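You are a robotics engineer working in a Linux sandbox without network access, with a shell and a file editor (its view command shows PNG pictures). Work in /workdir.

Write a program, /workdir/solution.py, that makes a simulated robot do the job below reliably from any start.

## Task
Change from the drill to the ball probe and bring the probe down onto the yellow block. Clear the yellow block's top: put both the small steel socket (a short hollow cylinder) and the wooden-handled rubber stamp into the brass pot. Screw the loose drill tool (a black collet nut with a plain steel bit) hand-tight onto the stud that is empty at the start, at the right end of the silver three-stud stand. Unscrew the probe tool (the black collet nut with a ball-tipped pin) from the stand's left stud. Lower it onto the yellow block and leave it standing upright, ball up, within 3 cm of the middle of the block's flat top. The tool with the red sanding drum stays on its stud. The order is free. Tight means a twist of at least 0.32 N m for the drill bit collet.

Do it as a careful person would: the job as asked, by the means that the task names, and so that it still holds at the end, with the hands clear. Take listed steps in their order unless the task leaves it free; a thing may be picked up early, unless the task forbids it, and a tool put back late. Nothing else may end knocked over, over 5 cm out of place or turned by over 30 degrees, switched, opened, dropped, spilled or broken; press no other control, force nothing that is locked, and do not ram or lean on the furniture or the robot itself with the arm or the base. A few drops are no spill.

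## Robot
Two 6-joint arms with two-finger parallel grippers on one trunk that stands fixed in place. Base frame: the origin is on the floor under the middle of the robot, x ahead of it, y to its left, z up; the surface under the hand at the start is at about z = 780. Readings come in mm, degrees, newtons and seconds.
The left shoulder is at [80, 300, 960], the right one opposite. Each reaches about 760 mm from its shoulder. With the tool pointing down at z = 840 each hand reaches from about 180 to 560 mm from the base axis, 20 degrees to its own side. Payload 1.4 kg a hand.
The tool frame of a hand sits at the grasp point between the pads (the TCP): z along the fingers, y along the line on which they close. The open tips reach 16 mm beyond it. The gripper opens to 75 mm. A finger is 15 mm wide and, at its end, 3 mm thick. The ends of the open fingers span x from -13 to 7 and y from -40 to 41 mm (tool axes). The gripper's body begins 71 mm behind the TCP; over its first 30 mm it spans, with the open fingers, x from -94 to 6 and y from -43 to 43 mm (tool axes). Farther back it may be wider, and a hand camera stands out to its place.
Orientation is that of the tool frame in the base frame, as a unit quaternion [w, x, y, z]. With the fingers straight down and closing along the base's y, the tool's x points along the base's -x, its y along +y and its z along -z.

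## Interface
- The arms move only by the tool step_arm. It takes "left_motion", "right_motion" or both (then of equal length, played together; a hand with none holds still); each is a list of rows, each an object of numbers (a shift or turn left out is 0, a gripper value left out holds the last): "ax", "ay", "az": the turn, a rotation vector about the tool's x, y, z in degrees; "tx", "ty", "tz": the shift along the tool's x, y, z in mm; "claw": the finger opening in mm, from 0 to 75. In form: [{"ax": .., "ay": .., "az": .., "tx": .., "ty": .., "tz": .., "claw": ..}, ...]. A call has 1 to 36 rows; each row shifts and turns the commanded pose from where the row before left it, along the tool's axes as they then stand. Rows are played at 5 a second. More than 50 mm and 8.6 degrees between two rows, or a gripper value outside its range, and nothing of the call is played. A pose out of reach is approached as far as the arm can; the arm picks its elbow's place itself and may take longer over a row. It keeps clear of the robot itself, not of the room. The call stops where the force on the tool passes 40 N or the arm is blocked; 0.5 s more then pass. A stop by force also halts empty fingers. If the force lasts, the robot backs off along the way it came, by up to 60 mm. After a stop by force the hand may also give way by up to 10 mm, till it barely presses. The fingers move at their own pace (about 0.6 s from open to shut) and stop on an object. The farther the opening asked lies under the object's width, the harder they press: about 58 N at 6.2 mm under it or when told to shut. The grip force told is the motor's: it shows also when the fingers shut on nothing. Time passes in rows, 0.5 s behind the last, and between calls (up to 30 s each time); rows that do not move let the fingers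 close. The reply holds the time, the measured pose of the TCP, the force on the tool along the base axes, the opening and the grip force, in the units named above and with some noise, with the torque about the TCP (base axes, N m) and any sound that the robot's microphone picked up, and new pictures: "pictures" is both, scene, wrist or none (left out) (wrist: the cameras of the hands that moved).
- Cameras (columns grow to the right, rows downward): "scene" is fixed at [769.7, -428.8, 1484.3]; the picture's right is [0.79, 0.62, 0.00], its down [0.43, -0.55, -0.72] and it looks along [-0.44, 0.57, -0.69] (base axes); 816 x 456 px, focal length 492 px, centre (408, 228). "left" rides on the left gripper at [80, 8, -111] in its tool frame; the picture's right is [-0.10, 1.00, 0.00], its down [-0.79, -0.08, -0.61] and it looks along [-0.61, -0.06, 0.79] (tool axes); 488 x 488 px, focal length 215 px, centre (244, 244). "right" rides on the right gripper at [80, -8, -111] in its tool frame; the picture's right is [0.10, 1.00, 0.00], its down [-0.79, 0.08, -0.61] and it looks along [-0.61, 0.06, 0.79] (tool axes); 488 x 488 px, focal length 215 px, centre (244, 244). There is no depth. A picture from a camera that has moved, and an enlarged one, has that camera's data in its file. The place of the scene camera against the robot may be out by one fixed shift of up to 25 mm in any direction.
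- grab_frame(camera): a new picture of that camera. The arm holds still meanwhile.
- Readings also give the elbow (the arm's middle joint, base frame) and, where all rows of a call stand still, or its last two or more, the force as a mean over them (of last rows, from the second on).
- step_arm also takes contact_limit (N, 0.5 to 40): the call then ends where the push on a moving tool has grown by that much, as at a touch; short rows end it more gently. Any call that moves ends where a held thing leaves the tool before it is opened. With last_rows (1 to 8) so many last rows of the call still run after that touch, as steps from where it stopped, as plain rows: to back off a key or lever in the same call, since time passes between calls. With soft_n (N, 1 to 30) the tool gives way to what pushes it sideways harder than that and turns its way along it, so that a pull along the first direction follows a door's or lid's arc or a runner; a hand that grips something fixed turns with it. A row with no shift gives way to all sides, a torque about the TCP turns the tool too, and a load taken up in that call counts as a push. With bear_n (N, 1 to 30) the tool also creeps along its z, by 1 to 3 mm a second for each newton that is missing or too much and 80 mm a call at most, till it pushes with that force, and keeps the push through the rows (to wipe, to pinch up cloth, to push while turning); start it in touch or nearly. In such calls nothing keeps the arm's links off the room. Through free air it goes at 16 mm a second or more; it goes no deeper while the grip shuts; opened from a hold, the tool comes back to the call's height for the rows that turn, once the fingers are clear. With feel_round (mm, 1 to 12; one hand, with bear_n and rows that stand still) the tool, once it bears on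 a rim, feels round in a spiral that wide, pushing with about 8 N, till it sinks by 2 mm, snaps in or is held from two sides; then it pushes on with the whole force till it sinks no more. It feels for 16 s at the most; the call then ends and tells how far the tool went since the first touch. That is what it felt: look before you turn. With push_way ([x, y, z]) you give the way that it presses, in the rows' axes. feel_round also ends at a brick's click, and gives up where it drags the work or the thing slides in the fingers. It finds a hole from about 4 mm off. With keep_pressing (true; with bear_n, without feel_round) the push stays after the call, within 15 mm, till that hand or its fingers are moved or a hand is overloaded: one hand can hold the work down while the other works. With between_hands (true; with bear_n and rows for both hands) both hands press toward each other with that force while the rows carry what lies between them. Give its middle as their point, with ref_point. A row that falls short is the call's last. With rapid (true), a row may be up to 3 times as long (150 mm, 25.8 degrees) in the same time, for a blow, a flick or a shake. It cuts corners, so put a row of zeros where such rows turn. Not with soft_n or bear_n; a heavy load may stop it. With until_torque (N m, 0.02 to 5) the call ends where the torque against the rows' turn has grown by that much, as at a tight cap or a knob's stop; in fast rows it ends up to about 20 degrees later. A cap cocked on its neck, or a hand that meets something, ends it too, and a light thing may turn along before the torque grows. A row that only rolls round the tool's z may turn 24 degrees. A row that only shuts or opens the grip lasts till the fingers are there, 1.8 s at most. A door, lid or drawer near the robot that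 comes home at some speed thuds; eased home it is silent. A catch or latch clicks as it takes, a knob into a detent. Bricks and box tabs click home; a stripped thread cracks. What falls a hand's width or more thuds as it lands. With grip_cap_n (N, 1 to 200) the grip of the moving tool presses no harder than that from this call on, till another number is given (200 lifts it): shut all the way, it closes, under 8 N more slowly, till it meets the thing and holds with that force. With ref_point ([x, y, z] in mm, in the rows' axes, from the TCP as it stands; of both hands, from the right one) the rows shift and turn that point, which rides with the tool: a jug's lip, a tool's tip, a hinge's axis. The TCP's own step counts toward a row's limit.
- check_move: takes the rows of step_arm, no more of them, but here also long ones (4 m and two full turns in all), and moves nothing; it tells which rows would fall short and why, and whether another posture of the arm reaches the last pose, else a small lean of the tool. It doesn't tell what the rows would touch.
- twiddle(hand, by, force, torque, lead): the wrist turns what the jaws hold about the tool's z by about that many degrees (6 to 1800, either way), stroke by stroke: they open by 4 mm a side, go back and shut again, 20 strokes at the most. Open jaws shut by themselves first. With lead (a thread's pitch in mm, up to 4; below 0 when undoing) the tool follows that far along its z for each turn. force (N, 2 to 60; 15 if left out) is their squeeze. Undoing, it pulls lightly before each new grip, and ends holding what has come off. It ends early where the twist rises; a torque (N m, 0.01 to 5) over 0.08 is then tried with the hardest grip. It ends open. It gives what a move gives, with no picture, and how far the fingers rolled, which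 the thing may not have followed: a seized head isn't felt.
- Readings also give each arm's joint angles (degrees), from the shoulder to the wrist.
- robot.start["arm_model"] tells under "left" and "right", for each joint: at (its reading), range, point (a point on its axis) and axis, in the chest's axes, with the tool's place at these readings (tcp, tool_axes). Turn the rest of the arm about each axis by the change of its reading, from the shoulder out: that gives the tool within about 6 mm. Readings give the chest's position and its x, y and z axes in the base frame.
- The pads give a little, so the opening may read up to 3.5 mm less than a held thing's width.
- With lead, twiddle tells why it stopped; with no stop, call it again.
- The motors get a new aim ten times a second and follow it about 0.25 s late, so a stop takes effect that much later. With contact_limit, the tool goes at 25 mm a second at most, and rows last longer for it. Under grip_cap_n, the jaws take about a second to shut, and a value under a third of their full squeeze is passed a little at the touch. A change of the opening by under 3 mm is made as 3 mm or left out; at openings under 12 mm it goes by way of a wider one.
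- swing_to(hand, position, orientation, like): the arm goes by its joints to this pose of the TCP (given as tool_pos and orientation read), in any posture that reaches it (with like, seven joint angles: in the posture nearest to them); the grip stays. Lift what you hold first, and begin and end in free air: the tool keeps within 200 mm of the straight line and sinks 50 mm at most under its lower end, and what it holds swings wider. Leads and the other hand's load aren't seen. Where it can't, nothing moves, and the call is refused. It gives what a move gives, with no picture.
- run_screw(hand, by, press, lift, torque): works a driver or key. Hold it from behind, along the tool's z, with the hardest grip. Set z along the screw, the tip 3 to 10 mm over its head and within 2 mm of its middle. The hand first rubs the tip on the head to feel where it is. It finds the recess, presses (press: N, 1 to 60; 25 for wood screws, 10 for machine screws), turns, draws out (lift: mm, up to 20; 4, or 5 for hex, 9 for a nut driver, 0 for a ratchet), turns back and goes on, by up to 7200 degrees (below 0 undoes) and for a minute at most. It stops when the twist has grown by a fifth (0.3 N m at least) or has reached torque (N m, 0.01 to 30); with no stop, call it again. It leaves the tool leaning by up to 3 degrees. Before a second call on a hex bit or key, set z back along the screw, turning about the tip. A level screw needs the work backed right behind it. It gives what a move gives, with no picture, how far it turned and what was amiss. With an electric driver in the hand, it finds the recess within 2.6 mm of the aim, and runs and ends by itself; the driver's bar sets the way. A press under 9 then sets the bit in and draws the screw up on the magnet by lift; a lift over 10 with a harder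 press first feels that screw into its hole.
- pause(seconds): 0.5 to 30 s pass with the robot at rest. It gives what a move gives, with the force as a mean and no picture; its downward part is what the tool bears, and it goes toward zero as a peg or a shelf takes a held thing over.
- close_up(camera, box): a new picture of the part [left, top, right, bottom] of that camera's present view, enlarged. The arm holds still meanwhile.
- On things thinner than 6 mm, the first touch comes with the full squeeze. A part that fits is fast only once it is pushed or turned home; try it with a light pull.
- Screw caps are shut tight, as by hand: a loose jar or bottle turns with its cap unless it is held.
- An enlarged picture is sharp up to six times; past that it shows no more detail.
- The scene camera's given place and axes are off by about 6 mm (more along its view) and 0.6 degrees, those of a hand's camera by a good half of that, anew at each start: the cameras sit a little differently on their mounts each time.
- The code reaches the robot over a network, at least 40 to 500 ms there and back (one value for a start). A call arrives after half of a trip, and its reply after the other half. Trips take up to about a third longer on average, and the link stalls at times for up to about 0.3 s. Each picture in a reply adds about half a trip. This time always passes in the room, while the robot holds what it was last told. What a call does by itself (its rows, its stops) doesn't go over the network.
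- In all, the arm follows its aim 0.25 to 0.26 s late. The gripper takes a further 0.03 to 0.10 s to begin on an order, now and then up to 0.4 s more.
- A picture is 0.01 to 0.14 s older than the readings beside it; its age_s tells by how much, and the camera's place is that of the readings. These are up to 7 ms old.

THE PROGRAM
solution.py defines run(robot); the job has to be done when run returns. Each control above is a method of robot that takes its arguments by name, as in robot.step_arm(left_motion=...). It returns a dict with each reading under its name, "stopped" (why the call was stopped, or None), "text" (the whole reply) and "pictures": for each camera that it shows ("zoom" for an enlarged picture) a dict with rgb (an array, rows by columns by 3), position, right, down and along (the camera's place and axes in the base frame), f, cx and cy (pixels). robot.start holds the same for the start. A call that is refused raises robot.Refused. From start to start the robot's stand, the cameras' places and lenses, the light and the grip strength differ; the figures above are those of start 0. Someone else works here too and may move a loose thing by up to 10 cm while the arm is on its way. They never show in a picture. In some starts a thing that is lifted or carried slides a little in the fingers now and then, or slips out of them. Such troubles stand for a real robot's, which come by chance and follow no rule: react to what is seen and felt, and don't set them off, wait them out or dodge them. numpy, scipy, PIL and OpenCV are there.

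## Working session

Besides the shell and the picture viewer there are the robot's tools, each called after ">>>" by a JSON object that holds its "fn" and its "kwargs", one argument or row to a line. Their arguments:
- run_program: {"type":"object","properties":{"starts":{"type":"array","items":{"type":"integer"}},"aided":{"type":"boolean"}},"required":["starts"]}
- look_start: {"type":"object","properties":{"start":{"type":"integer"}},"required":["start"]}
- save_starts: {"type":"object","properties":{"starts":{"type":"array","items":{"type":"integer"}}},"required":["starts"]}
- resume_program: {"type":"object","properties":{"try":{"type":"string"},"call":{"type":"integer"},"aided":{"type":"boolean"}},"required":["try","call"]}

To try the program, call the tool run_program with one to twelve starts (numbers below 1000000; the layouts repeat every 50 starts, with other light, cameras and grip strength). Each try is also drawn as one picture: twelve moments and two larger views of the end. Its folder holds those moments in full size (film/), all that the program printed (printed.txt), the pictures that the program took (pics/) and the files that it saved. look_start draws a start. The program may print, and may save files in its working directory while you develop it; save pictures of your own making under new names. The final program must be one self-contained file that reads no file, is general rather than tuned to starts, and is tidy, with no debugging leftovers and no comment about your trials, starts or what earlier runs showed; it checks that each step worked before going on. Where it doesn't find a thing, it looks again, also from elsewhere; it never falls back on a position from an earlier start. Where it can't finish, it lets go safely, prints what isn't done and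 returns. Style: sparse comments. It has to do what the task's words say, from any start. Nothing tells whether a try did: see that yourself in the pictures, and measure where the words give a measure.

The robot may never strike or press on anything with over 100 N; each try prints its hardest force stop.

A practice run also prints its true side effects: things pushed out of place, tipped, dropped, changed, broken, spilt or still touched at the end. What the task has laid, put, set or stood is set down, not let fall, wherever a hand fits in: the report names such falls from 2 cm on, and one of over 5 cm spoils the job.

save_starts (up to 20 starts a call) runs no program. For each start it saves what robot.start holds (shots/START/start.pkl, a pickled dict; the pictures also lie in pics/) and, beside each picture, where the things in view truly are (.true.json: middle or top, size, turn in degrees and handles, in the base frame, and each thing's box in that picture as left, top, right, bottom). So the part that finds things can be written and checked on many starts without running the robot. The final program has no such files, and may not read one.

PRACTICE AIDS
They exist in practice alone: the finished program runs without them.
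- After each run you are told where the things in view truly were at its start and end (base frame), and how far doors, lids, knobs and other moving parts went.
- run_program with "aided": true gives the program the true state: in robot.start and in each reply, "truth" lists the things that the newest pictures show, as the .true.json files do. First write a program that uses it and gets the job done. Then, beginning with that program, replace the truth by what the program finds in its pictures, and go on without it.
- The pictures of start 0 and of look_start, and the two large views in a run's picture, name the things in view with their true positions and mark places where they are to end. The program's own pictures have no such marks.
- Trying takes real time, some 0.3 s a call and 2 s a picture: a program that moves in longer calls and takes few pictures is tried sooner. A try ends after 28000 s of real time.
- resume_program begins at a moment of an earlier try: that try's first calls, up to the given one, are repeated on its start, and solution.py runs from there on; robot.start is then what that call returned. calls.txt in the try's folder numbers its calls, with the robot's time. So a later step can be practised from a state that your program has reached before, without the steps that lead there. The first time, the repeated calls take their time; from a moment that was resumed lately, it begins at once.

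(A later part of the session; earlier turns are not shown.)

>>> {"fn": "run_program", "kwargs": {
  "starts": [70,72,73,74,75,77,78,79,81,85,101,106]
}}

```text
start 70: the program ran to its end; ended at 644 s after 430 calls; force stops 0; side effects: none; picture: runs/032_start70/film.png
truly, at the start (base frame, mm): socket middle [580.0, 144.0, 852.0], turned -90.0 degrees; brass oil pot middle [600.0, -120.0, 820.0], turned -90.0 degrees; rubber stamp middle [580.0, 78.0, 872.0], turned -90.0 degrees; right collet stud middle [400.0, -5.0, 809.0], turned -90.0 degrees; left collet stud middle [400.0, 165.0, 809.0], turned -90.0 degrees; ball probe collet middle [400.0, 165.0, 853.0], turned -90.0 degrees; yellow block top top [580.0, 110.0, 835.0], turned 0.0 degrees; sanding block middle [380.0, 480.0, 795.0], turned -80.0 degrees; sanding drum collet middle [400.0, 80.0, 853.0], turned -90.0 degrees; drill bit collet middle [490.0, -110.0, 817.0], turned -90.0 degrees; small yellow block middle [578.0, 110.0, 813.0], turned 0.0 degrees; sponge middle [380.0, 630.0, 796.0]; index card middle [510.0, 640.0, 781.0], turned -95.0 degrees; molded cover middle [680.0, 570.0, 797.0], turned -86.0 degrees; scrap tin middle [800.0, 350.0, 818.0], turned -90.0 degrees
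truly, at the end (base frame, mm): socket middle [610.0, -118.0, 798.0], turned -129.0 degrees; brass oil pot middle [603.0, -120.0, 820.0], turned -90.0 degrees; rubber stamp middle [603.0, -120.0, 851.0], turned -108.0 degrees; right collet stud middle [400.0, -5.0, 809.0], turned -90.0 degrees; left collet stud middle [400.0, 165.0, 809.0], turned -90.0 degrees; ball probe collet middle [582.0, 110.0, 873.0], turned -80.0 degrees; yellow block top top [580.0, 110.0, 835.0], turned 0.0 degrees; sanding block middle [380.0, 480.0, 795.0], turned -80.0 degrees; sanding drum collet middle [400.0, 80.0, 853.0], turned -90.0 degrees; sponge middle [380.0, 630.0, 796.0]; drill bit collet middle [400.0, -5.0, 853.0], turned -13.0 degrees; small yellow block middle [578.0, 110.0, 813.0], turned 0.0 degrees

start 72: the program ran to its end; ended at 627 s after 390 calls; force stops 0; side effects: none; picture: runs/032_start72/film.png
truly, at the start (base frame, mm): socket middle [630.0, 94.0, 852.0], turned -90.0 degrees; brass oil pot middle [650.0, -170.0, 820.0], turned -90.0 degrees; rubber stamp middle [630.0, 28.0, 872.0], turned -90.0 degrees; right collet stud middle [450.0, -55.0, 809.0], turned -90.0 degrees; left collet stud middle [450.0, 115.0, 809.0], turned -90.0 degrees; ball probe collet middle [450.0, 115.0, 853.0], turned -90.0 degrees; yellow block top top [630.0, 60.0, 835.0], turned 0.0 degrees; sanding block middle [430.0, 430.0, 795.0], turned -80.0 degrees; drill bit collet middle [540.0, -160.0, 817.0], turned -90.0 degrees; sanding drum collet middle [450.0, 30.0, 853.0], turned -90.0 degrees; sponge middle [430.0, 580.0, 796.0]; small yellow block middle [628.0, 60.0, 813.0], turned 0.0 degrees; index card middle [560.0, 590.0, 781.0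], turned -95.0 degrees; molded cover middle [730.0, 520.0, 797.0], turned -86.0 degrees
truly, at the end (base frame, mm): socket middle [646.0, -161.0, 792.0], turned -133.0 degrees; brass oil pot middle [657.0, -169.0, 820.0], turned -90.0 degrees; rubber stamp middle [655.0, -169.0, 844.0], turned -107.0 degrees; right collet stud middle [450.0, -55.0, 809.0], turned -90.0 degrees; left collet stud middle [450.0, 115.0, 809.0], turned -90.0 degrees; ball probe collet middle [633.0, 58.0, 873.0], turned -95.0 degrees; yellow block top top [630.0, 60.0, 835.0], turned 0.0 degrees; drill bit collet middle [450.0, -55.0, 853.0], turned -12.0 degrees; sanding drum collet middle [450.0, 30.0, 853.0], turned -90.0 degrees

start 73: the program ran to its end; ended at 731 s after 477 calls; force stops 0; side effects: none; picture: runs/032_start73/film.png
truly, at the start (base frame, mm): socket middle [630.0, 194.0, 852.0], turned -90.0 degrees; brass oil pot middle [650.0, -70.0, 820.0], turned -90.0 degrees; rubber stamp middle [630.0, 128.0, 872.0], turned -90.0 degrees; right collet stud middle [450.0, 45.0, 809.0], turned -90.0 degrees; left collet stud middle [450.0, 215.0, 809.0], turned -90.0 degrees; ball probe collet middle [450.0, 215.0, 853.0], turned -90.0 degrees; yellow block top top [630.0, 160.0, 835.0], turned 0.0 degrees; sanding drum collet middle [450.0, 130.0, 853.0], turned -90.0 degrees; sanding block middle [430.0, 530.0, 795.0], turned -80.0 degrees; small yellow block middle [628.0, 160.0, 813.0], turned 0.0 degrees; drill bit collet middle [540.0, -60.0, 817.0], turned -90.0 degrees; sponge middle [430.0, 680.0, 796.0]; index card middle [560.0, 690.0, 781.0], turned -95.0 degrees
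truly, at the end (base frame, mm): socket middle [675.0, -63.0, 798.0], turned -153.0 degrees; brass oil pot middle [655.0, -69.0, 820.0], turned -89.0 degrees; rubber stamp middle [642.0, -71.0, 843.0], turned -137.0 degrees; right collet stud middle [450.0, 45.0, 809.0], turned -90.0 degrees; left collet stud middle [450.0, 215.0, 809.0], turned -90.0 degrees; ball probe collet middle [636.0, 158.0, 873.0], turned -78.0 degrees; yellow block top top [630.0, 160.0, 835.0], turned 0.0 degrees; sanding block middle [430.0, 530.0, 795.0], turned -80.0 degrees; sanding drum collet middle [450.0, 130.0, 853.0], turned -90.0 degrees; sponge middle [430.0, 680.0, 796.0]; drill bit collet middle [450.0, 45.0, 853.0], turned -19.0 degrees; small yellow block middle [628.0, 160.0, 813.0], turned 0.0 degrees

start 74: the program ran to its end; ended at 571 s after 386 calls; force stops 0; side effects: none; picture: runs/032_start74/film.png
truly, at the start (base frame, mm): socket middle [630.0, 144.0, 852.0], turned -90.0 degrees; brass oil pot middle [650.0, -120.0, 820.0], turned -90.0 degrees; rubber stamp middle [630.0, 78.0, 872.0], turned -90.0 degrees; right collet stud middle [450.0, -5.0, 809.0], turned -90.0 degrees; left collet stud middle [450.0, 165.0, 809.0], turned -90.0 degrees; ball probe collet middle [450.0, 165.0, 853.0], turned -90.0 degrees; yellow block top top [630.0, 110.0, 835.0], turned 0.0 degrees; sanding block middle [430.0, 480.0, 795.0], turned -80.0 degrees; sanding drum collet middle [450.0, 80.0, 853.0], turned -90.0 degrees; drill bit collet middle [540.0, -110.0, 817.0], turned -90.0 degrees; small yellow block middle [628.0, 110.0, 813.0], turned 0.0 degrees; sponge middle [430.0, 630.0, 796.0]; index card middle [560.0, 640.0, 781.0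], turned -95.0 degrees; molded cover middle [730.0, 570.0, 797.0], turned -86.0 degrees; plastic offcut middle [825.0, 350.0, 786.0], turned -90.0 degrees
truly, at the end (base frame, mm): socket middle [679.0, -114.0, 798.0], turned -131.0 degrees; brass oil pot middle [655.0, -119.0, 820.0], turned -90.0 degrees; rubber stamp middle [644.0, -124.0, 841.0], turned -105.0 degrees; right collet stud middle [450.0, -5.0, 809.0], turned -90.0 degrees; left collet stud middle [450.0, 165.0, 809.0], turned -90.0 degrees; ball probe collet middle [632.0, 105.0, 872.0], turned -81.0 degrees; yellow block top top [630.0, 110.0, 835.0], turned 0.0 degrees; sanding block middle [430.0, 480.0, 795.0], turned -80.0 degrees; sanding drum collet middle [450.0, 80.0, 853.0], turned -90.0 degrees; sponge middle [430.0, 630.0, 796.0]; drill bit collet middle [450.0, -5.0, 853.0], turned -15.0 degrees; index card middle [560.0, 640.0, 781.0], turned -95.0 degrees; small yellow block middle [628.0, 110.0, 813.0], turned 0.0 degrees

start 75: the program ran to its end; ended at 680 s after 394 calls; force stops 0; side effects: none; picture: runs/032_start75/film.png
truly, at the start (base frame, mm): socket middle [580.0, 144.0, 852.0], turned -90.0 degrees; brass oil pot middle [600.0, -120.0, 820.0], turned -90.0 degrees; rubber stamp middle [580.0, 78.0, 872.0], turned -90.0 degrees; right collet stud middle [400.0, -5.0, 809.0], turned -90.0 degrees; left collet stud middle [400.0, 165.0, 809.0], turned -90.0 degrees; ball probe collet middle [400.0, 165.0, 853.0], turned -90.0 degrees; yellow block top top [580.0, 110.0, 835.0], turned 0.0 degrees; sanding block middle [380.0, 480.0, 795.0], turned -80.0 degrees; sanding drum collet middle [400.0, 80.0, 853.0], turned -90.0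 degrees; drill bit collet middle [490.0, -110.0, 817.0], turned -90.0 degrees; small yellow block middle [578.0, 110.0, 813.0], turned 0.0 degrees; sponge middle [380.0, 630.0, 796.0]; index card middle [510.0, 640.0, 781.0], turned -95.0 degrees; molded cover middle [680.0, 570.0, 797.0], turned -86.0 degrees
truly, at the end (base frame, mm): socket middle [618.0, -117.0, 798.0], turned -130.0 degrees; brass oil pot middle [605.0, -119.0, 820.0], turned -90.0 degrees; rubber stamp middle [592.0, -123.0, 846.0], turned -106.0 degrees; right collet stud middle [400.0, -5.0, 809.0], turned -90.0 degrees; left collet stud middle [400.0, 165.0, 809.0], turned -90.0 degrees; ball probe collet middle [590.0, 108.0, 873.0], turned -87.0 degrees; yellow block top top [580.0, 110.0, 835.0], turned 0.0 degrees; sanding block middle [380.0, 480.0, 795.0], turned -80.0 degrees; sanding drum collet middle [400.0, 80.0, 853.0], turned -90.0 degrees; sponge middle [380.0, 630.0, 796.0]; drill bit collet middle [400.0, -5.0, 853.0], turned -16.0 degrees; index card middle [510.0, 640.0, 781.0], turned -95.0 degrees; small yellow block middle [578.0, 110.0, 813.0], turned 0.0 degrees

start 77: the program ran to its end; ended at 602 s after 385 calls; force stops 0; side effects: none; picture: runs/032_start77/film.png
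truly, at the start (base frame, mm): socket middle [630.0, 94.0, 852.0], turned -90.0 degrees; brass oil pot middle [650.0, -170.0, 820.0], turned -90.0 degrees; rubber stamp middle [630.0, 28.0, 872.0], turned -90.0 degrees; right collet stud middle [450.0, -55.0, 809.0], turned -90.0 degrees; left collet stud middle [450.0, 115.0, 809.0], turned -90.0 degrees; ball probe collet middle [450.0, 115.0, 853.0], turned -90.0 degrees; yellow block top top [630.0, 60.0, 835.0], turned 0.0 degrees; sanding block middle [430.0, 430.0, 795.0], turned -80.0 degrees; drill bit collet middle [540.0, -160.0, 817.0], turned -90.0 degrees; sanding drum collet middle [450.0, 30.0, 853.0], turned -90.0 degrees; sponge middle [430.0, 580.0, 796.0]; small yellow block middle [628.0, 60.0, 813.0], turned 0.0 degrees; index card middle [560.0, 590.0, 781.0], turned -95.0 degrees; molded cover middle [730.0, 520.0, 797.0], turned -86.0 degrees
truly, at the end (base frame, mm): socket middle [658.0, -154.0, 792.0], turned -149.0 degrees; brass oil pot middle [657.0, -170.0, 820.0], turned -89.0 degrees; rubber stamp middle [656.0, -171.0, 844.0], turned -108.0 degrees; right collet stud middle [450.0, -55.0, 809.0], turned -90.0 degrees; left collet stud middle [450.0, 115.0, 809.0], turned -90.0 degrees; ball probe collet middle [635.0, 57.0, 873.0], turned -121.0 degrees; yellow block top top [630.0, 60.0, 835.0], turned 0.0 degrees; drill bit collet middle [450.0, -55.0, 853.0], turned -14.0 degrees; sanding drum collet middle [450.0, 30.0, 853.0], turned -90.0 degrees

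start 78: the program ran to its end; ended at 655 s after 431 calls; force stops 0; side effects: none; picture: runs/032_start78/film.png
truly, at the start (base frame, mm): socket middle [630.0, 194.0, 852.0], turned -90.0 degrees; brass oil pot middle [650.0, -70.0, 820.0], turned -90.0 degrees; rubber stamp middle [630.0, 128.0, 872.0], turned -90.0 degrees; right collet stud middle [450.0, 45.0, 809.0], turned -90.0 degrees; left collet stud middle [450.0, 215.0, 809.0], turned -90.0 degrees; ball probe collet middle [450.0, 215.0, 853.0], turned -90.0 degrees; yellow block top top [630.0, 160.0, 835.0], turned 0.0 degrees; sanding drum collet middle [450.0, 130.0, 853.0], turned -90.0 degrees; sanding block middle [430.0, 530.0, 795.0], turned -80.0 degrees; small yellow block middle [628.0, 160.0, 813.0], turned 0.0 degrees; drill bit collet middle [540.0, -60.0, 817.0], turned -90.0 degrees; sponge middle [430.0, 680.0, 796.0]; index card middle [560.0, 690.0, 781.0], turned -95.0 degrees
truly, at the end (base frame, mm): socket middle [673.0, -63.0, 798.0], turned -135.0 degrees; brass oil pot middle [651.0, -70.0, 820.0], turned -89.0 degrees; rubber stamp middle [638.0, -73.0, 842.0], turned -137.0 degrees; right collet stud middle [450.0, 45.0, 809.0], turned -90.0 degrees; left collet stud middle [450.0, 215.0, 809.0], turned -90.0 degrees; ball probe collet middle [631.0, 164.0, 873.0], turned -93.0 degrees; yellow block top top [630.0, 160.0, 835.0], turned 0.0 degrees; sanding block middle [430.0, 530.0, 795.0], turned -80.0 degrees; sanding drum collet middle [450.0, 130.0, 853.0], turned -90.0 degrees; drill bit collet middle [450.0, 45.0, 853.0], turned -16.0 degrees; sponge middle [430.0, 680.0, 796.0]; small yellow block middle [628.0, 160.0, 813.0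], turned 0.0 degrees

start 79: the program ran to its end; ended at 898 s after 648 calls; force stops 0; side effects: none; picture: runs/032_start79/film.png
truly, at the start (base frame, mm): socket middle [630.0, 144.0, 852.0], turned -90.0 degrees; brass oil pot middle [650.0, -120.0, 820.0], turned -90.0 degrees; rubber stamp middle [630.0, 78.0, 872.0], turned -90.0 degrees; right collet stud middle [450.0, -5.0, 809.0], turned -90.0 degrees; left collet stud middle [450.0, 165.0, 809.0], turned -90.0 degrees; ball probe collet middle [450.0, 165.0, 853.0], turned -90.0 degrees; yellow block top top [630.0, 110.0, 835.0], turned 0.0 degrees; sanding block middle [430.0, 480.0, 795.0], turned -80.0 degrees; sanding drum collet middle [450.0, 80.0, 853.0], turned -90.0 degrees; drill bit collet middle [540.0, -110.0, 817.0], turned -90.0 degrees; small yellow block middle [628.0, 110.0, 813.0], turned 0.0 degrees; sponge middle [430.0, 630.0, 796.0]; index card middle [560.0, 640.0, 781.0], turned -95.0 degrees; molded cover middle [730.0, 570.0, 797.0], turned -86.0 degrees
truly, at the end (base frame, mm): socket middle [676.0, -116.0, 798.0], turned -101.0 degrees; brass oil pot middle [656.0, -120.0, 820.0], turned -90.0 degrees; rubber stamp middle [643.0, -119.0, 843.0], turned -117.0 degrees; right collet stud middle [450.0, -5.0, 809.0], turned -90.0 degrees; left collet stud middle [450.0, 165.0, 809.0], turned -90.0 degrees; ball probe collet middle [633.0, 108.0, 873.0], turned -78.0 degrees; yellow block top top [630.0, 110.0, 835.0], turned 0.0 degrees; sanding block middle [430.0, 480.0, 795.0], turned -80.0 degrees; sanding drum collet middle [450.0, 80.0, 853.0], turned -90.0 degrees; sponge middle [430.0, 630.0, 796.0]; drill bit collet middle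 [450.0, -5.0, 853.0], turned -17.0 degrees; index card middle [560.0, 640.0, 781.0], turned -95.0 degrees

start 81: the program ran to its end; ended at 676 s after 409 calls; force stops 0; side effects: none; picture: runs/032_start81/film.png
truly, at the start (base frame, mm): socket middle [680.0, 144.0, 852.0], turned -90.0 degrees; brass oil pot middle [700.0, -120.0, 820.0], turned -90.0 degrees; rubber stamp middle [680.0, 78.0, 872.0], turned -90.0 degrees; right collet stud middle [500.0, -5.0, 809.0], turned -90.0 degrees; left collet stud middle [500.0, 165.0, 809.0], turned -90.0 degrees; ball probe collet middle [500.0, 165.0, 853.0], turned -90.0 degrees; yellow block top top [680.0, 110.0, 835.0], turned 0.0 degrees; sanding block middle [480.0, 480.0, 795.0], turned -80.0 degrees; sanding drum collet middle [500.0, 80.0, 853.0], turned -90.0 degrees; drill bit collet middle [590.0, -110.0, 817.0], turned -90.0 degrees; small yellow block middle [678.0, 110.0, 813.0], turned 0.0 degrees; sponge middle [480.0, 630.0, 796.0]; index card middle [610.0, 640.0, 781.0], turned -95.0 degrees
truly, at the end (base frame, mm): socket middle [726.0, -111.0, 798.0], turned -115.0 degrees; brass oil pot middle [704.0, -121.0, 820.0], turned -86.0 degrees; rubber stamp middle [693.0, -128.0, 841.0], turned -161.0 degrees; right collet stud middle [500.0, -5.0, 809.0], turned -90.0 degrees; left collet stud middle [500.0, 165.0, 809.0], turned -90.0 degrees; ball probe collet middle [688.0, 109.0, 873.0], turned -103.0 degrees; yellow block top top [680.0, 110.0, 835.0], turned 0.0 degrees; sanding block middle [480.0, 480.0, 795.0], turned -80.0 degrees; sponge middle [480.0, 630.0, 796.0]; sanding drum collet middle [500.0, 80.0, 853.0], turned -90.0 degrees;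 drill bit collet middle [500.0, -5.0, 853.0], turned -13.0 degrees

start 85: the program ran to its end; ended at 1023 s after 637 calls; force stops 0; side effects: none; picture: runs/032_start85/film.png
truly, at the start (base frame, mm): socket middle [680.0, 144.0, 852.0], turned -90.0 degrees; brass oil pot middle [700.0, -120.0, 820.0], turned -90.0 degrees; rubber stamp middle [680.0, 78.0, 872.0], turned -90.0 degrees; right collet stud middle [500.0, -5.0, 809.0], turned -90.0 degrees; left collet stud middle [500.0, 165.0, 809.0], turned -90.0 degrees; ball probe collet middle [500.0, 165.0, 853.0], turned -90.0 degrees; yellow block top top [680.0, 110.0, 835.0], turned 0.0 degrees; sanding block middle [480.0, 480.0, 795.0], turned -80.0 degrees; sanding drum collet middle [500.0, 80.0, 853.0], turned -90.0 degrees; drill bit collet middle [590.0, -110.0, 817.0], turned -90.0 degrees; small yellow block middle [678.0, 110.0, 813.0], turned 0.0 degrees; sponge middle [480.0, 630.0, 796.0]; index card middle [610.0, 640.0, 781.0], turned -95.0 degrees
truly, at the end (base frame, mm): socket middle [638.0, -112.0, 798.0], turned -129.0 degrees; brass oil pot middle [622.0, -118.0, 820.0], turned -95.0 degrees; rubber stamp middle [648.0, 30.0, 869.0], turned -132.0 degrees; right collet stud middle [500.0, -5.0, 809.0], turned -90.0 degrees; left collet stud middle [500.0, 165.0, 809.0], turned -90.0 degrees; ball probe collet middle [689.0, 107.0, 873.0], turned -137.0 degrees; yellow block top top [680.0, 110.0, 835.0], turned 0.0 degrees; sanding drum collet middle [500.0, 80.0, 853.0], turned -90.0 degrees; drill bit collet middle [500.0, -5.0, 853.0], turned -7.0 degrees
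Not done: put the stamp into the pot (the pot is out of reach).

start 101: the program ran to its end; ended at 636 s after 413 calls; force stops 0; side effects: none; picture: runs/032_start101/film.png
truly, at the start (base frame, mm): socket middle [680.0, 144.0, 852.0], turned -90.0 degrees; brass oil pot middle [700.0, -120.0, 820.0], turned -90.0 degrees; rubber stamp middle [680.0, 78.0, 872.0], turned -90.0 degrees; right collet stud middle [500.0, -5.0, 809.0], turned -90.0 degrees; left collet stud middle [500.0, 165.0, 809.0], turned -90.0 degrees; ball probe collet middle [500.0, 165.0, 853.0], turned -90.0 degrees; yellow block top top [680.0, 110.0, 835.0], turned 0.0 degrees; sanding block middle [480.0, 480.0, 795.0], turned -80.0 degrees; sanding drum collet middle [500.0, 80.0, 853.0], turned -90.0 degrees; drill bit collet middle [590.0, -110.0, 817.0], turned -90.0 degrees; small yellow block middle [678.0, 110.0, 813.0], turned 0.0 degrees; sponge middle [480.0, 630.0, 796.0]; index card middle [610.0, 640.0, 781.0], turned -95.0 degrees
truly, at the end (base frame, mm): socket middle [729.0, -112.0, 798.0], turned -150.0 degrees; brass oil pot middle [706.0, -118.0, 820.0], turned -90.0 degrees; rubber stamp middle [693.0, -118.0, 842.0], turned -131.0 degrees; right collet stud middle [500.0, -5.0, 809.0], turned -90.0 degrees; left collet stud middle [500.0, 165.0, 809.0], turned -90.0 degrees; ball probe collet middle [686.0, 107.0, 873.0], turned -124.0 degrees; yellow block top top [680.0, 110.0, 835.0], turned 0.0 degrees; sanding drum collet middle [500.0, 80.0, 853.0], turned -90.0 degrees; drill bit collet middle [500.0, -5.0, 853.0], turned -8.0 degrees

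start 106: the program ran to its end; ended at 741 s after 427 calls; force stops 0; side effects: none; picture: runs/032_start106/film.png
truly, at the start (base frame, mm): socket middle [680.0, 144.0, 852.0], turned -90.0 degrees; brass oil pot middle [700.0, -120.0, 820.0], turned -90.0 degrees; rubber stamp middle [680.0, 78.0, 872.0], turned -90.0 degrees; right collet stud middle [500.0, -5.0, 809.0], turned -90.0 degrees; left collet stud middle [500.0, 165.0, 809.0], turned -90.0 degrees; ball probe collet middle [500.0, 165.0, 853.0], turned -90.0 degrees; yellow block top top [680.0, 110.0, 835.0], turned 0.0 degrees; sanding block middle [480.0, 480.0, 795.0], turned -80.0 degrees; sanding drum collet middle [500.0, 80.0, 853.0], turned -90.0 degrees; drill bit collet middle [590.0, -110.0, 817.0], turned -90.0 degrees; small yellow block middle [678.0, 110.0, 813.0], turned 0.0 degrees; sponge middle [480.0, 630.0, 796.0]; index card middle [610.0, 640.0, 781.0], turned -95.0 degrees
truly, at the end (base frame, mm): socket middle [729.0, -121.0, 798.0], turned -135.0 degrees; brass oil pot middle [705.0, -123.0, 820.0], turned -93.0 degrees; rubber stamp middle [692.0, -124.0, 841.0], turned -135.0 degrees; right collet stud middle [500.0, -5.0, 809.0], turned -90.0 degrees; left collet stud middle [500.0, 165.0, 809.0], turned -90.0 degrees; ball probe collet middle [685.0, 107.0, 873.0], turned -137.0 degrees; yellow block top top [680.0, 110.0, 835.0], turned 0.0 degrees; sanding block middle [480.0, 480.0, 795.0], turned -80.0 degrees; sponge middle [480.0, 630.0, 796.0]; sanding drum collet middle [500.0, 80.0, 853.0], turned -90.0 degrees; drill bit collet middle [500.0, -5.0, 853.0], turned -11.0 degrees
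```

```bash
cd /workdir; cp dev/final_028.py solution.py; grep -E "^X!|BUG" runs/032_start*/log.txt | grep -E "put_in_pot|move_probe|mount_drill|take_stock|BUG" | cut -c6-150 | uniq -c; grep -h "^X~" runs/032_start*/log.txt | sort -k3 -n -r | head -12
```

```text
      1 032_start106/log.txt:X! put_in_pot: the socket was not where it had been
      3 032_start70/log.txt:X! put_in_pot: the pot is out of reach
      3 032_start73/log.txt:X! put_in_pot: the pot is out of reach
      1 032_start75/log.txt:X! put_in_pot: the socket was not where it had been
      1 032_start77/log.txt:X! put_in_pot: the right hand is held back
      1 032_start78/log.txt:X! put_in_pot: the socket was not where it had been
      2 032_start78/log.txt:X! put_in_pot: the pot is out of reach
      1 032_start79/log.txt:X! put_in_pot: the socket was not where it had been
      5 032_start79/log.txt:X! put_in_pot: the pot is out of reach
      5 032_start79/log.txt:X! move_probe: the probe tool cannot be set down at [639. 113. 832.]
      2 032_start79/log.txt:X! put_in_pot: the pot is out of reach
      1 032_start85/log.txt:X! put_in_pot: the brass pot was not where it had been
     10 032_start85/log.txt:X! put_in_pot: the pot is out of reach
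X~ expect 15.7 of 14.0 settle put_in_pot
X~ expect 13.5 of 14.0 settle pick
X~ expect 11.2 of 14.0 settle put_in_pot
X~ expect 10.9 of 14.0 settle put_in_pot
X~ expect 10.0 of 14.0 settle start_thread
X~ expect 9.3 of 14.0 settle put_in_pot
X~ expect 9.3 of 14.0 settle pick
X~ expect 9.0 of 10.0 sink pick
X~ expect 8.5 of 14.0 settle pick
X~ expect 8.4 of 14.0 settle pick
X~ expect 8.1 of 14.0 settle put_in_pot
X~ expect 8.1 of 14.0 settle put_in_pot
```

```bash
cd /workdir; ls; ls src dev; wc -l src/* dev/core.py solution.py; cat dev/build.sh
```

```text
dev
pics
runs
shots
solution.py
src
src_020
src_024
src_026
src_027
start0
summ.py
dev:
__pycache__
band.py
build.sh
cap.py
cap2.py
cmdtrack.py
col.py
core.py
core_020.py
core_024.py
core_025.py
core_026.py
core_027.py
cover.py
cover2.py
cover3.py
cover4.py
dbg.py
e1.py
e2.py
e3.py
ed.py
err.py
err2.py
ev.py
exp_screw.py
fake.py
faults.py
final_028.py
fing.py
fing2.py
fr.py
geo.py
grab.py
kin.py
lib0.py
line.npy
mont.py
p.py
plan.py
replay.py
ring2.py
ringdbg.py
scen.py
shp.py
slips.py
sol_dev.py
sol_fault.py
sol_res.py
st48.pkl
state.py
svload.py
t1.py
t2.py
t3.py
t4.py
t5.py
t6.py
t7.py
twist.py
unscr.py
vis0.py
walk.py

src:
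a_geom.py
b_vision.py
c_arm.py
d_cell.py
e_job.py
   326 src/a_geom.py
   214 src/b_vision.py
   303 src/c_arm.py
   244 src/d_cell.py
   596 src/e_job.py
  1683 dev/core.py
  1664 solution.py
  5030 total
#!/bin/bash
cat /workdir/src/[a-z]_*.py > /workdir/dev/core.py
```

```bash
cd /workdir; cat src/*arm* 2>/dev/null | head -500
```

```text
# ---------------------------------------------------------------- arm

NO_ERROR = np.zeros(9)
SLACK = np.array([0.14, 0.7, 0.33, 0.18, 0.13, 0.14])


def upright(grip, place, heading):
    """Hand pose that puts a thing held with that grip on a place."""
    back = grip.inv
    return place @ Pose(R=turn(Z * (heading + 90 - bearing(place.R @ back.R @ Y)))) @ back


class Arm:
    """One arm. Poses are true poses: the readings with the calibrated joint and base errors taken out."""

    def __init__(self, cell, side):
        self.cell, self.side = cell, side
        self.sign = 1 if side == "left" else -1
        model, chest = cell.reading["arm_model"][side], cell.reading["chest position"]
        self.real = norm(np.array(model["axis"])) > 0.5
        self.zero, self.limits, self.axes, points = (np.array(model[k])[self.real] for k in ("at", "range", "axis", "point"))
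        self.points, self.axes = points + chest, unit(self.axes)
        self.cross = [np.cross(np.eye(3), axis) for axis in self.axes]
        self.tool = Pose(np.add(model["tcp"], chest), square(model["tool_axes"]))
        self.error, self.lead = NO_ERROR, np.zeros(6)
        self.wide = View(cell.reading["pictures"][side])
        self.mount = self.pose.inv @ self.wide.pose
        self.lens, self.clarity = self.reported.inv @ self.wide.pose.p, 0.55
        palm = np.median(self.wide.log[-50:-10, 220:268], axis=(0, 1))
        self.grey = palm - palm[1] - (0.03, 0, -0.05)
        self.home, self.away = Pose((290, self.sign * 360, 980), aimed(self.sign * 15, 10)), False
        self.held, self.grip, self.source, self.fixes, self.bodies = None, None, None, [], {}

    def reads(self, key):
        return np.array(self.cell.reading[f"{self.side}_{key}"], float)

    @property
    def reported(self):
        return Pose(self.reads("tool_pos"), Rotation.from_quat(np.roll(self.reads("orientation"), -1)).as_matrix())

    @property
    def joints(self):
        q = self.reads("joint angles")[self.real]
        tool, J = self.forward(q, NO_ERROR)
        return q + J[:3].T @ np.linalg.solve(J[:3] @ J[:3].T + 4 * np.eye(3), self.reads("tool_pos") - tool.p)

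    @property
    def opening(self):
        return float(self.reads("grip_width"))

    @property
    def pose(self):
        return self.forward(self.joints)[0]

    @property
    def heading(self):
        return wrap(bearing(self.pose.R @ Y) - 90)

    def forward(self, q, error=None):
        error = self.error if error is None else error
        link, axes, points = Pose(error[6:]), [], []
        for axis, K, point, a in zip(self.axes, self.cross, self.points, np.radians(q + error[:6] - self.zero)):
            axes.append(link.R @ axis)
            points.append(link @ point)
            R = np.eye(3) + np.sin(a) * K + (1 - np.cos(a)) * K @ K
            link = link @ Pose(point - R @ point, R)
        tool = link @ self.tool
        return tool, np.vstack([np.radians(np.cross(axes, tool.p - points)).T, np.transpose(axes)])

    def solve(self, pose, spare=22.0, q=None):
        """Joint angles for a pose with the elbow bent that much beyond straight, or None."""
        low, high = self.limits[:, 0] + 2, self.limits[:, 1] - 2
        low[2] = STRAIGHT_ELBOW + spare
        weight = np.array([1, 1, 1, 4, 4, 4])
        if q is None:
            q = np.r_[-self.sign * self.heading_to(pose.p), self.zero[1:]]
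        for _ in range(16):
            tool, J = self.forward(q)
            miss, J = tool.twist_to(pose) * weight, J * weight[:, None]
            if norm(miss) < 0.03:
                return q
            step = np.linalg.solve(J.T @ J + 0.002 * np.eye(6), J.T @ miss)
            q = np.clip(q + step * min(1, 30 / abs(step).max()), low, high)
        return None

    def heading_to(self, point):
        return bearing(point - self.points[0])

    def body(self, opening):
        key = round(opening / 2)
        if key not in self.bodies:
            self.bodies[key] = np.vstack([shape.skin(9 if shape in PALM + BOOM else 4) + at
                                          for shape, at in hand_parts(2 * key) + [(shape, 0) for shape in BOOM]])
        return self.bodies[key]

    def gap(self, P, ignore=()):
        """How far points are from everything; the pot counts as wider, since a finger could hook its rim."""
        gaps = [thing.distance(P) - 5 * (thing is self.cell.pot) for thing in self.cell.things() if thing not in ignore]
        return min(40, P[:, 2].min() - TABLE, *gaps)

    def clearance(self, pose, opening):
        load = [self.grip @ self.held.skin] if self.held else []
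        return self.gap(pose @ np.vstack([self.body(opening), *load]))

    def choose(self, candidates, opening, ignore=(), rise=25.0, margin=10.0):
        """The best of (cost, pose, ...) that is in reach, also that much higher, and free; or None.
        The fingers may come as near to things as they like, the rest of the hand keeps the margin."""
        best, P = None, self.body(opening)
        fingers = P[:, 2] > -55
        for cost, pose, *rest in sorted(candidates, key=lambda item: item[0]):
            if best and cost > best[0]:
                break
            if (q := self.solve(pose, 9 + margin)) is not None and self.solve(pose + rise * Z, 9 + margin, q) is not None:
                room = min(self.gap(pose @ P[fingers], ignore) + 2, self.gap(pose @ P[~fingers], ignore) - margin)
                cost += 2 * max(0, 8 - room) + 0.8 * max(0, STRAIGHT_ELBOW + 42 - q[2])
                if room > 0 and (not best or cost < best[0]):
                    best = cost, pose, *rest
        return best

    def play(self, rows, **options):
        reply = self.cell.call("step_arm", **{f"{self.side}_motion": rows}, **options)
        if self.held and self.opening < 10:
            lost, self.held = self.held, None
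            lost.pose, lost.lost = self.pose @ self.grip, True
            raise Trouble(f"the {lost.name} slipped out of the fingers")
        if reply["stopped"] and "until_torque" not in options:
            raise Trouble(f"the {self.side} hand was stopped")
        return reply["stopped"]

    def follow(self, path, claw=None, lead=True, **options):
        """Runs through joint angles, leading each joint by the slack of its friction; gives the reason if stopped."""
        rows, q, stopped = [], self.joints, None
        last = self.forward(q + self.lead, NO_ERROR)[0]
        for target in path:
            moves = lead & ((abs(target - q) > 0.1) | ((target - q) * self.lead > 0.9 * SLACK * abs(target - q)))
            self.lead, q = np.where(moves, SLACK * np.sign(target - q), self.lead), np.where(moves, target, q)
            pose = self.forward(target + self.lead, NO_ERROR)[0]
            step, last = last.inv @ pose, pose
            n = int(max(norm(step.p) / 48, norm(turn_of(step.R)) / 8.4)) + 1
            part = turn(turn_of(step.R) / n)
            for k in range(n):
                values = np.r_[step.p / n @ np.linalg.matrix_power(part, k), turn_of(part)]
                rows.append(dict(zip(("tx", "ty", "tz", "ax", "ay", "az"), values.tolist())))
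        if claw is not None:
            rows[0]["claw"] = float(np.clip(claw, 0, 75))
        while rows and not stopped:
            stopped, rows = self.play(rows[:36], **options), rows[36:]
        if not stopped:
            self.lead = np.clip(self.lead + path[-1] - self.joints, -SLACK, SLACK)
        return stopped

    def through(self, poses, **options):
        path = [self.joints]
        for pose in poses:
            path.append(self.solve(pose, 3, path[-1]))
            if path[-1] is None:
                raise Trouble(f"the {self.side} arm does not reach {pose.p.round()}")
        return self.follow(path[1:], **options)

    def line(self, goal, step=15.0, lead=True):
        start = self.pose
        twist = start.twist_to(goal)
        n = int(max(norm(twist[:3]) / step, norm(twist[3:]) / 6)) + 1
        self.through([start.moved(twist * (k + 1) / n) for k in range(n)], lead=lead)

    def settle(self, goal, within=1.0, tries=5):
        """Small moves till the hand is that near, twice that in height."""
        for _ in range(tries):
            miss = self.pose.twist_to(goal)
            if norm(miss * (1, 1, 0.5, 1, 1, 0.5)) < within:
                break
            self.line(goal)
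            self.expect(goal, max(14, 0.8 * norm(miss[:3])))

    def expect(self, goal, within):
        if norm(self.pose.p - goal.p) > within:
            raise Trouble(f"the {self.side} hand is held back")

    def sink(self, goal):
        """Goes down to a pose without sideways corrections at the end, which would upset the height."""
        self.line(goal + 4 * Z, 5)
        if norm((self.pose.p - goal.p)[:2]) > 2.5:
            self.line(goal + 3 * Z)
        for k in range(4):
            if (left := self.pose.p[2] - goal.p[2]) > 1:
                self.line(self.pose + -min(left, 5) * Z, lead=not k)
        self.expect(goal, 10)

    def feel(self, way, most, first=4.0):
        """Moves up or down by that way, or till it is held back by most mm; gives the way made and that lag."""
        start, sign, asked, made = self.pose.p[2], np.sign(way), 0.0, 0.0
        while made < abs(way) and asked - made < most + 8 * (-sign * self.reads("contact_force")[2] < 3.5):
            step = 4.0 if asked else first
            self.line(self.pose + sign * step * Z, 5, lead=not asked)
            asked, made = asked + step, sign * (self.pose.p[2] - start)
        return made, asked - made

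    def ease(self, lag):
        """Takes a push away without lifting the hand."""
        if lag > 4:
            self.line(self.pose + (lag - 3) * Z, lead=False)

    def upright(self, place, heading):
        return upright(self.grip, place, heading)

    def claw(self, opening):
        self.play([{"claw": float(np.clip(opening, 0, 75))}, {}])

    def above(self, pose, rise):
        """The pose that much higher, drawn in as far as the reach asks."""
        inward = unit((self.points[0] - pose.p) * (1, 1, 0))
        for back in range(0, 200, 8):
            if self.solve(higher := pose + Z * max(0, rise) + inward * back, 18) is not None:
                return higher
        return pose

    def route(self, goal, opening):
        """The lowest path to the goal that keeps clear of everything, slower where things are near."""
        start, end = self.pose, self.solve(goal, 12)
        if end is None:
            return None
        room = [self.clearance(pose, opening) for pose in (start, goal)]
        best = (-4.0, None)
        for height in [0, *np.arange(min(start.p[2], goal.p[2]) + 25, 1060, 25)]:
            high = [self.solve(self.above(pose, height - pose.p[2]), 3) for pose in (start, goal) if height]
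            stops = [self.joints, *high, end]
            if any(q is None for q in stops):
                continue
            path, worst = [], 0.0
            for a, b in zip(stops, stops[1:]):
                t, pose, gap = 0.0, self.forward(a)[0], 10.0
                while t < 1 and worst > best[0] and abs(b - a).max() > 0.3:
                    speed = self.forward(a + t * (b - a))[1] @ (b - a)
                    t = min(1, t + 1 / max(norm(speed[:3]) / np.clip(gap, 10, 32), norm(speed[3:]) / 6))
                    path.append(a + t * (b - a))
                    pose = self.forward(path[-1])[0]
                    gap = self.clearance(pose, opening)
                    need = min(22, *(r + 0.3 * norm(pose.p - at.p) for r, at in zip(room, (start, goal))))
                    worst = min(worst, gap - need)
                path += path[-1:] * (b is not end)
            if worst > best[0]:
                best = worst, path or [end]
            if worst > -1:
                break
        return best[1]

    def travel(self, goal, claw=None):
        if goal is not self.home:
            self.away = True
            self.cell.other(self).park()
        for _ in range(4):
            if path := self.route(goal, max(self.opening, claw or 0)):
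                self.follow(path, claw)
                if norm(self.pose.p - goal.p) < 20:
                    return
            elif self.pose.p[2] < TABLE + 200:
                self.line(self.above(self.pose, 35), 10)
        raise Trouble(f"the {self.side} arm has no free way to {goal.p.round()}")

    def park(self):
        if self.away:
            self.travel(self.home)
        self.away = False

    def look(self, point=None, reach=50.0):
        """A picture from the hand, enlarged to show that much around the point."""
        self.wide.pose = self.pose @ self.mount
        picture = self.cell.picture(self.side, self.wide, point, reach)
        if norm(self.reported @ self.lens - picture["position"]) > 1:
            self.cell.call("pause", seconds=0.7)
            picture = self.cell.picture(self.side, self.wide, point, reach)
            self.lens = self.reported.inv @ picture["position"]
        pose = self.pose
        blockers = [Thing("hand", hand_parts(self.opening), pose=pose)]
        if self.held:
            self.held.pose = pose @ self.grip
            blockers.append(self.held)
        return View(picture, pose @ self.mount, self.grey, blockers)

    def look_in_hand(self, point, reach):
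        view = self.look(self.pose @ point, reach)
        view.pose, view.blockers[0].pose = self.mount, Pose()
        del view.blockers[1:]
        return view

    def calibrate_mount(self):
        """Corrects the camera's place by where it shows the fingers, till they have shown clearly."""
        if self.clarity < 0.85:
            shift, share = find_fingers(self.look_in_hand(np.array([-5, 0, -8]), 85), self.opening)
            if share > self.clarity:
                self.mount, self.clarity = self.mount + -shift, share

    def viewpoint(self, point, distance, zenith, aside=0.0):
        """A free pose from which the point shows above the fingers, as near to that zenith angle as can be."""
        ahead = min(17, zenith)
        for more, farther in itertools.product(range(0, 64, 4), (0, 40, 90)):
            R = aimed(self.heading_to(point) + aside, zenith + more - ahead)
            pose = Pose(point - R @ (self.mount.p + (distance + farther) * (turn(-ahead * Y) @ Z)), R)
            if self.solve(pose) is not None and self.clearance(pose, 75) > 25:
                return pose
        raise Trouble(f"the {self.side} hand has no view of {np.round(point)}")
```

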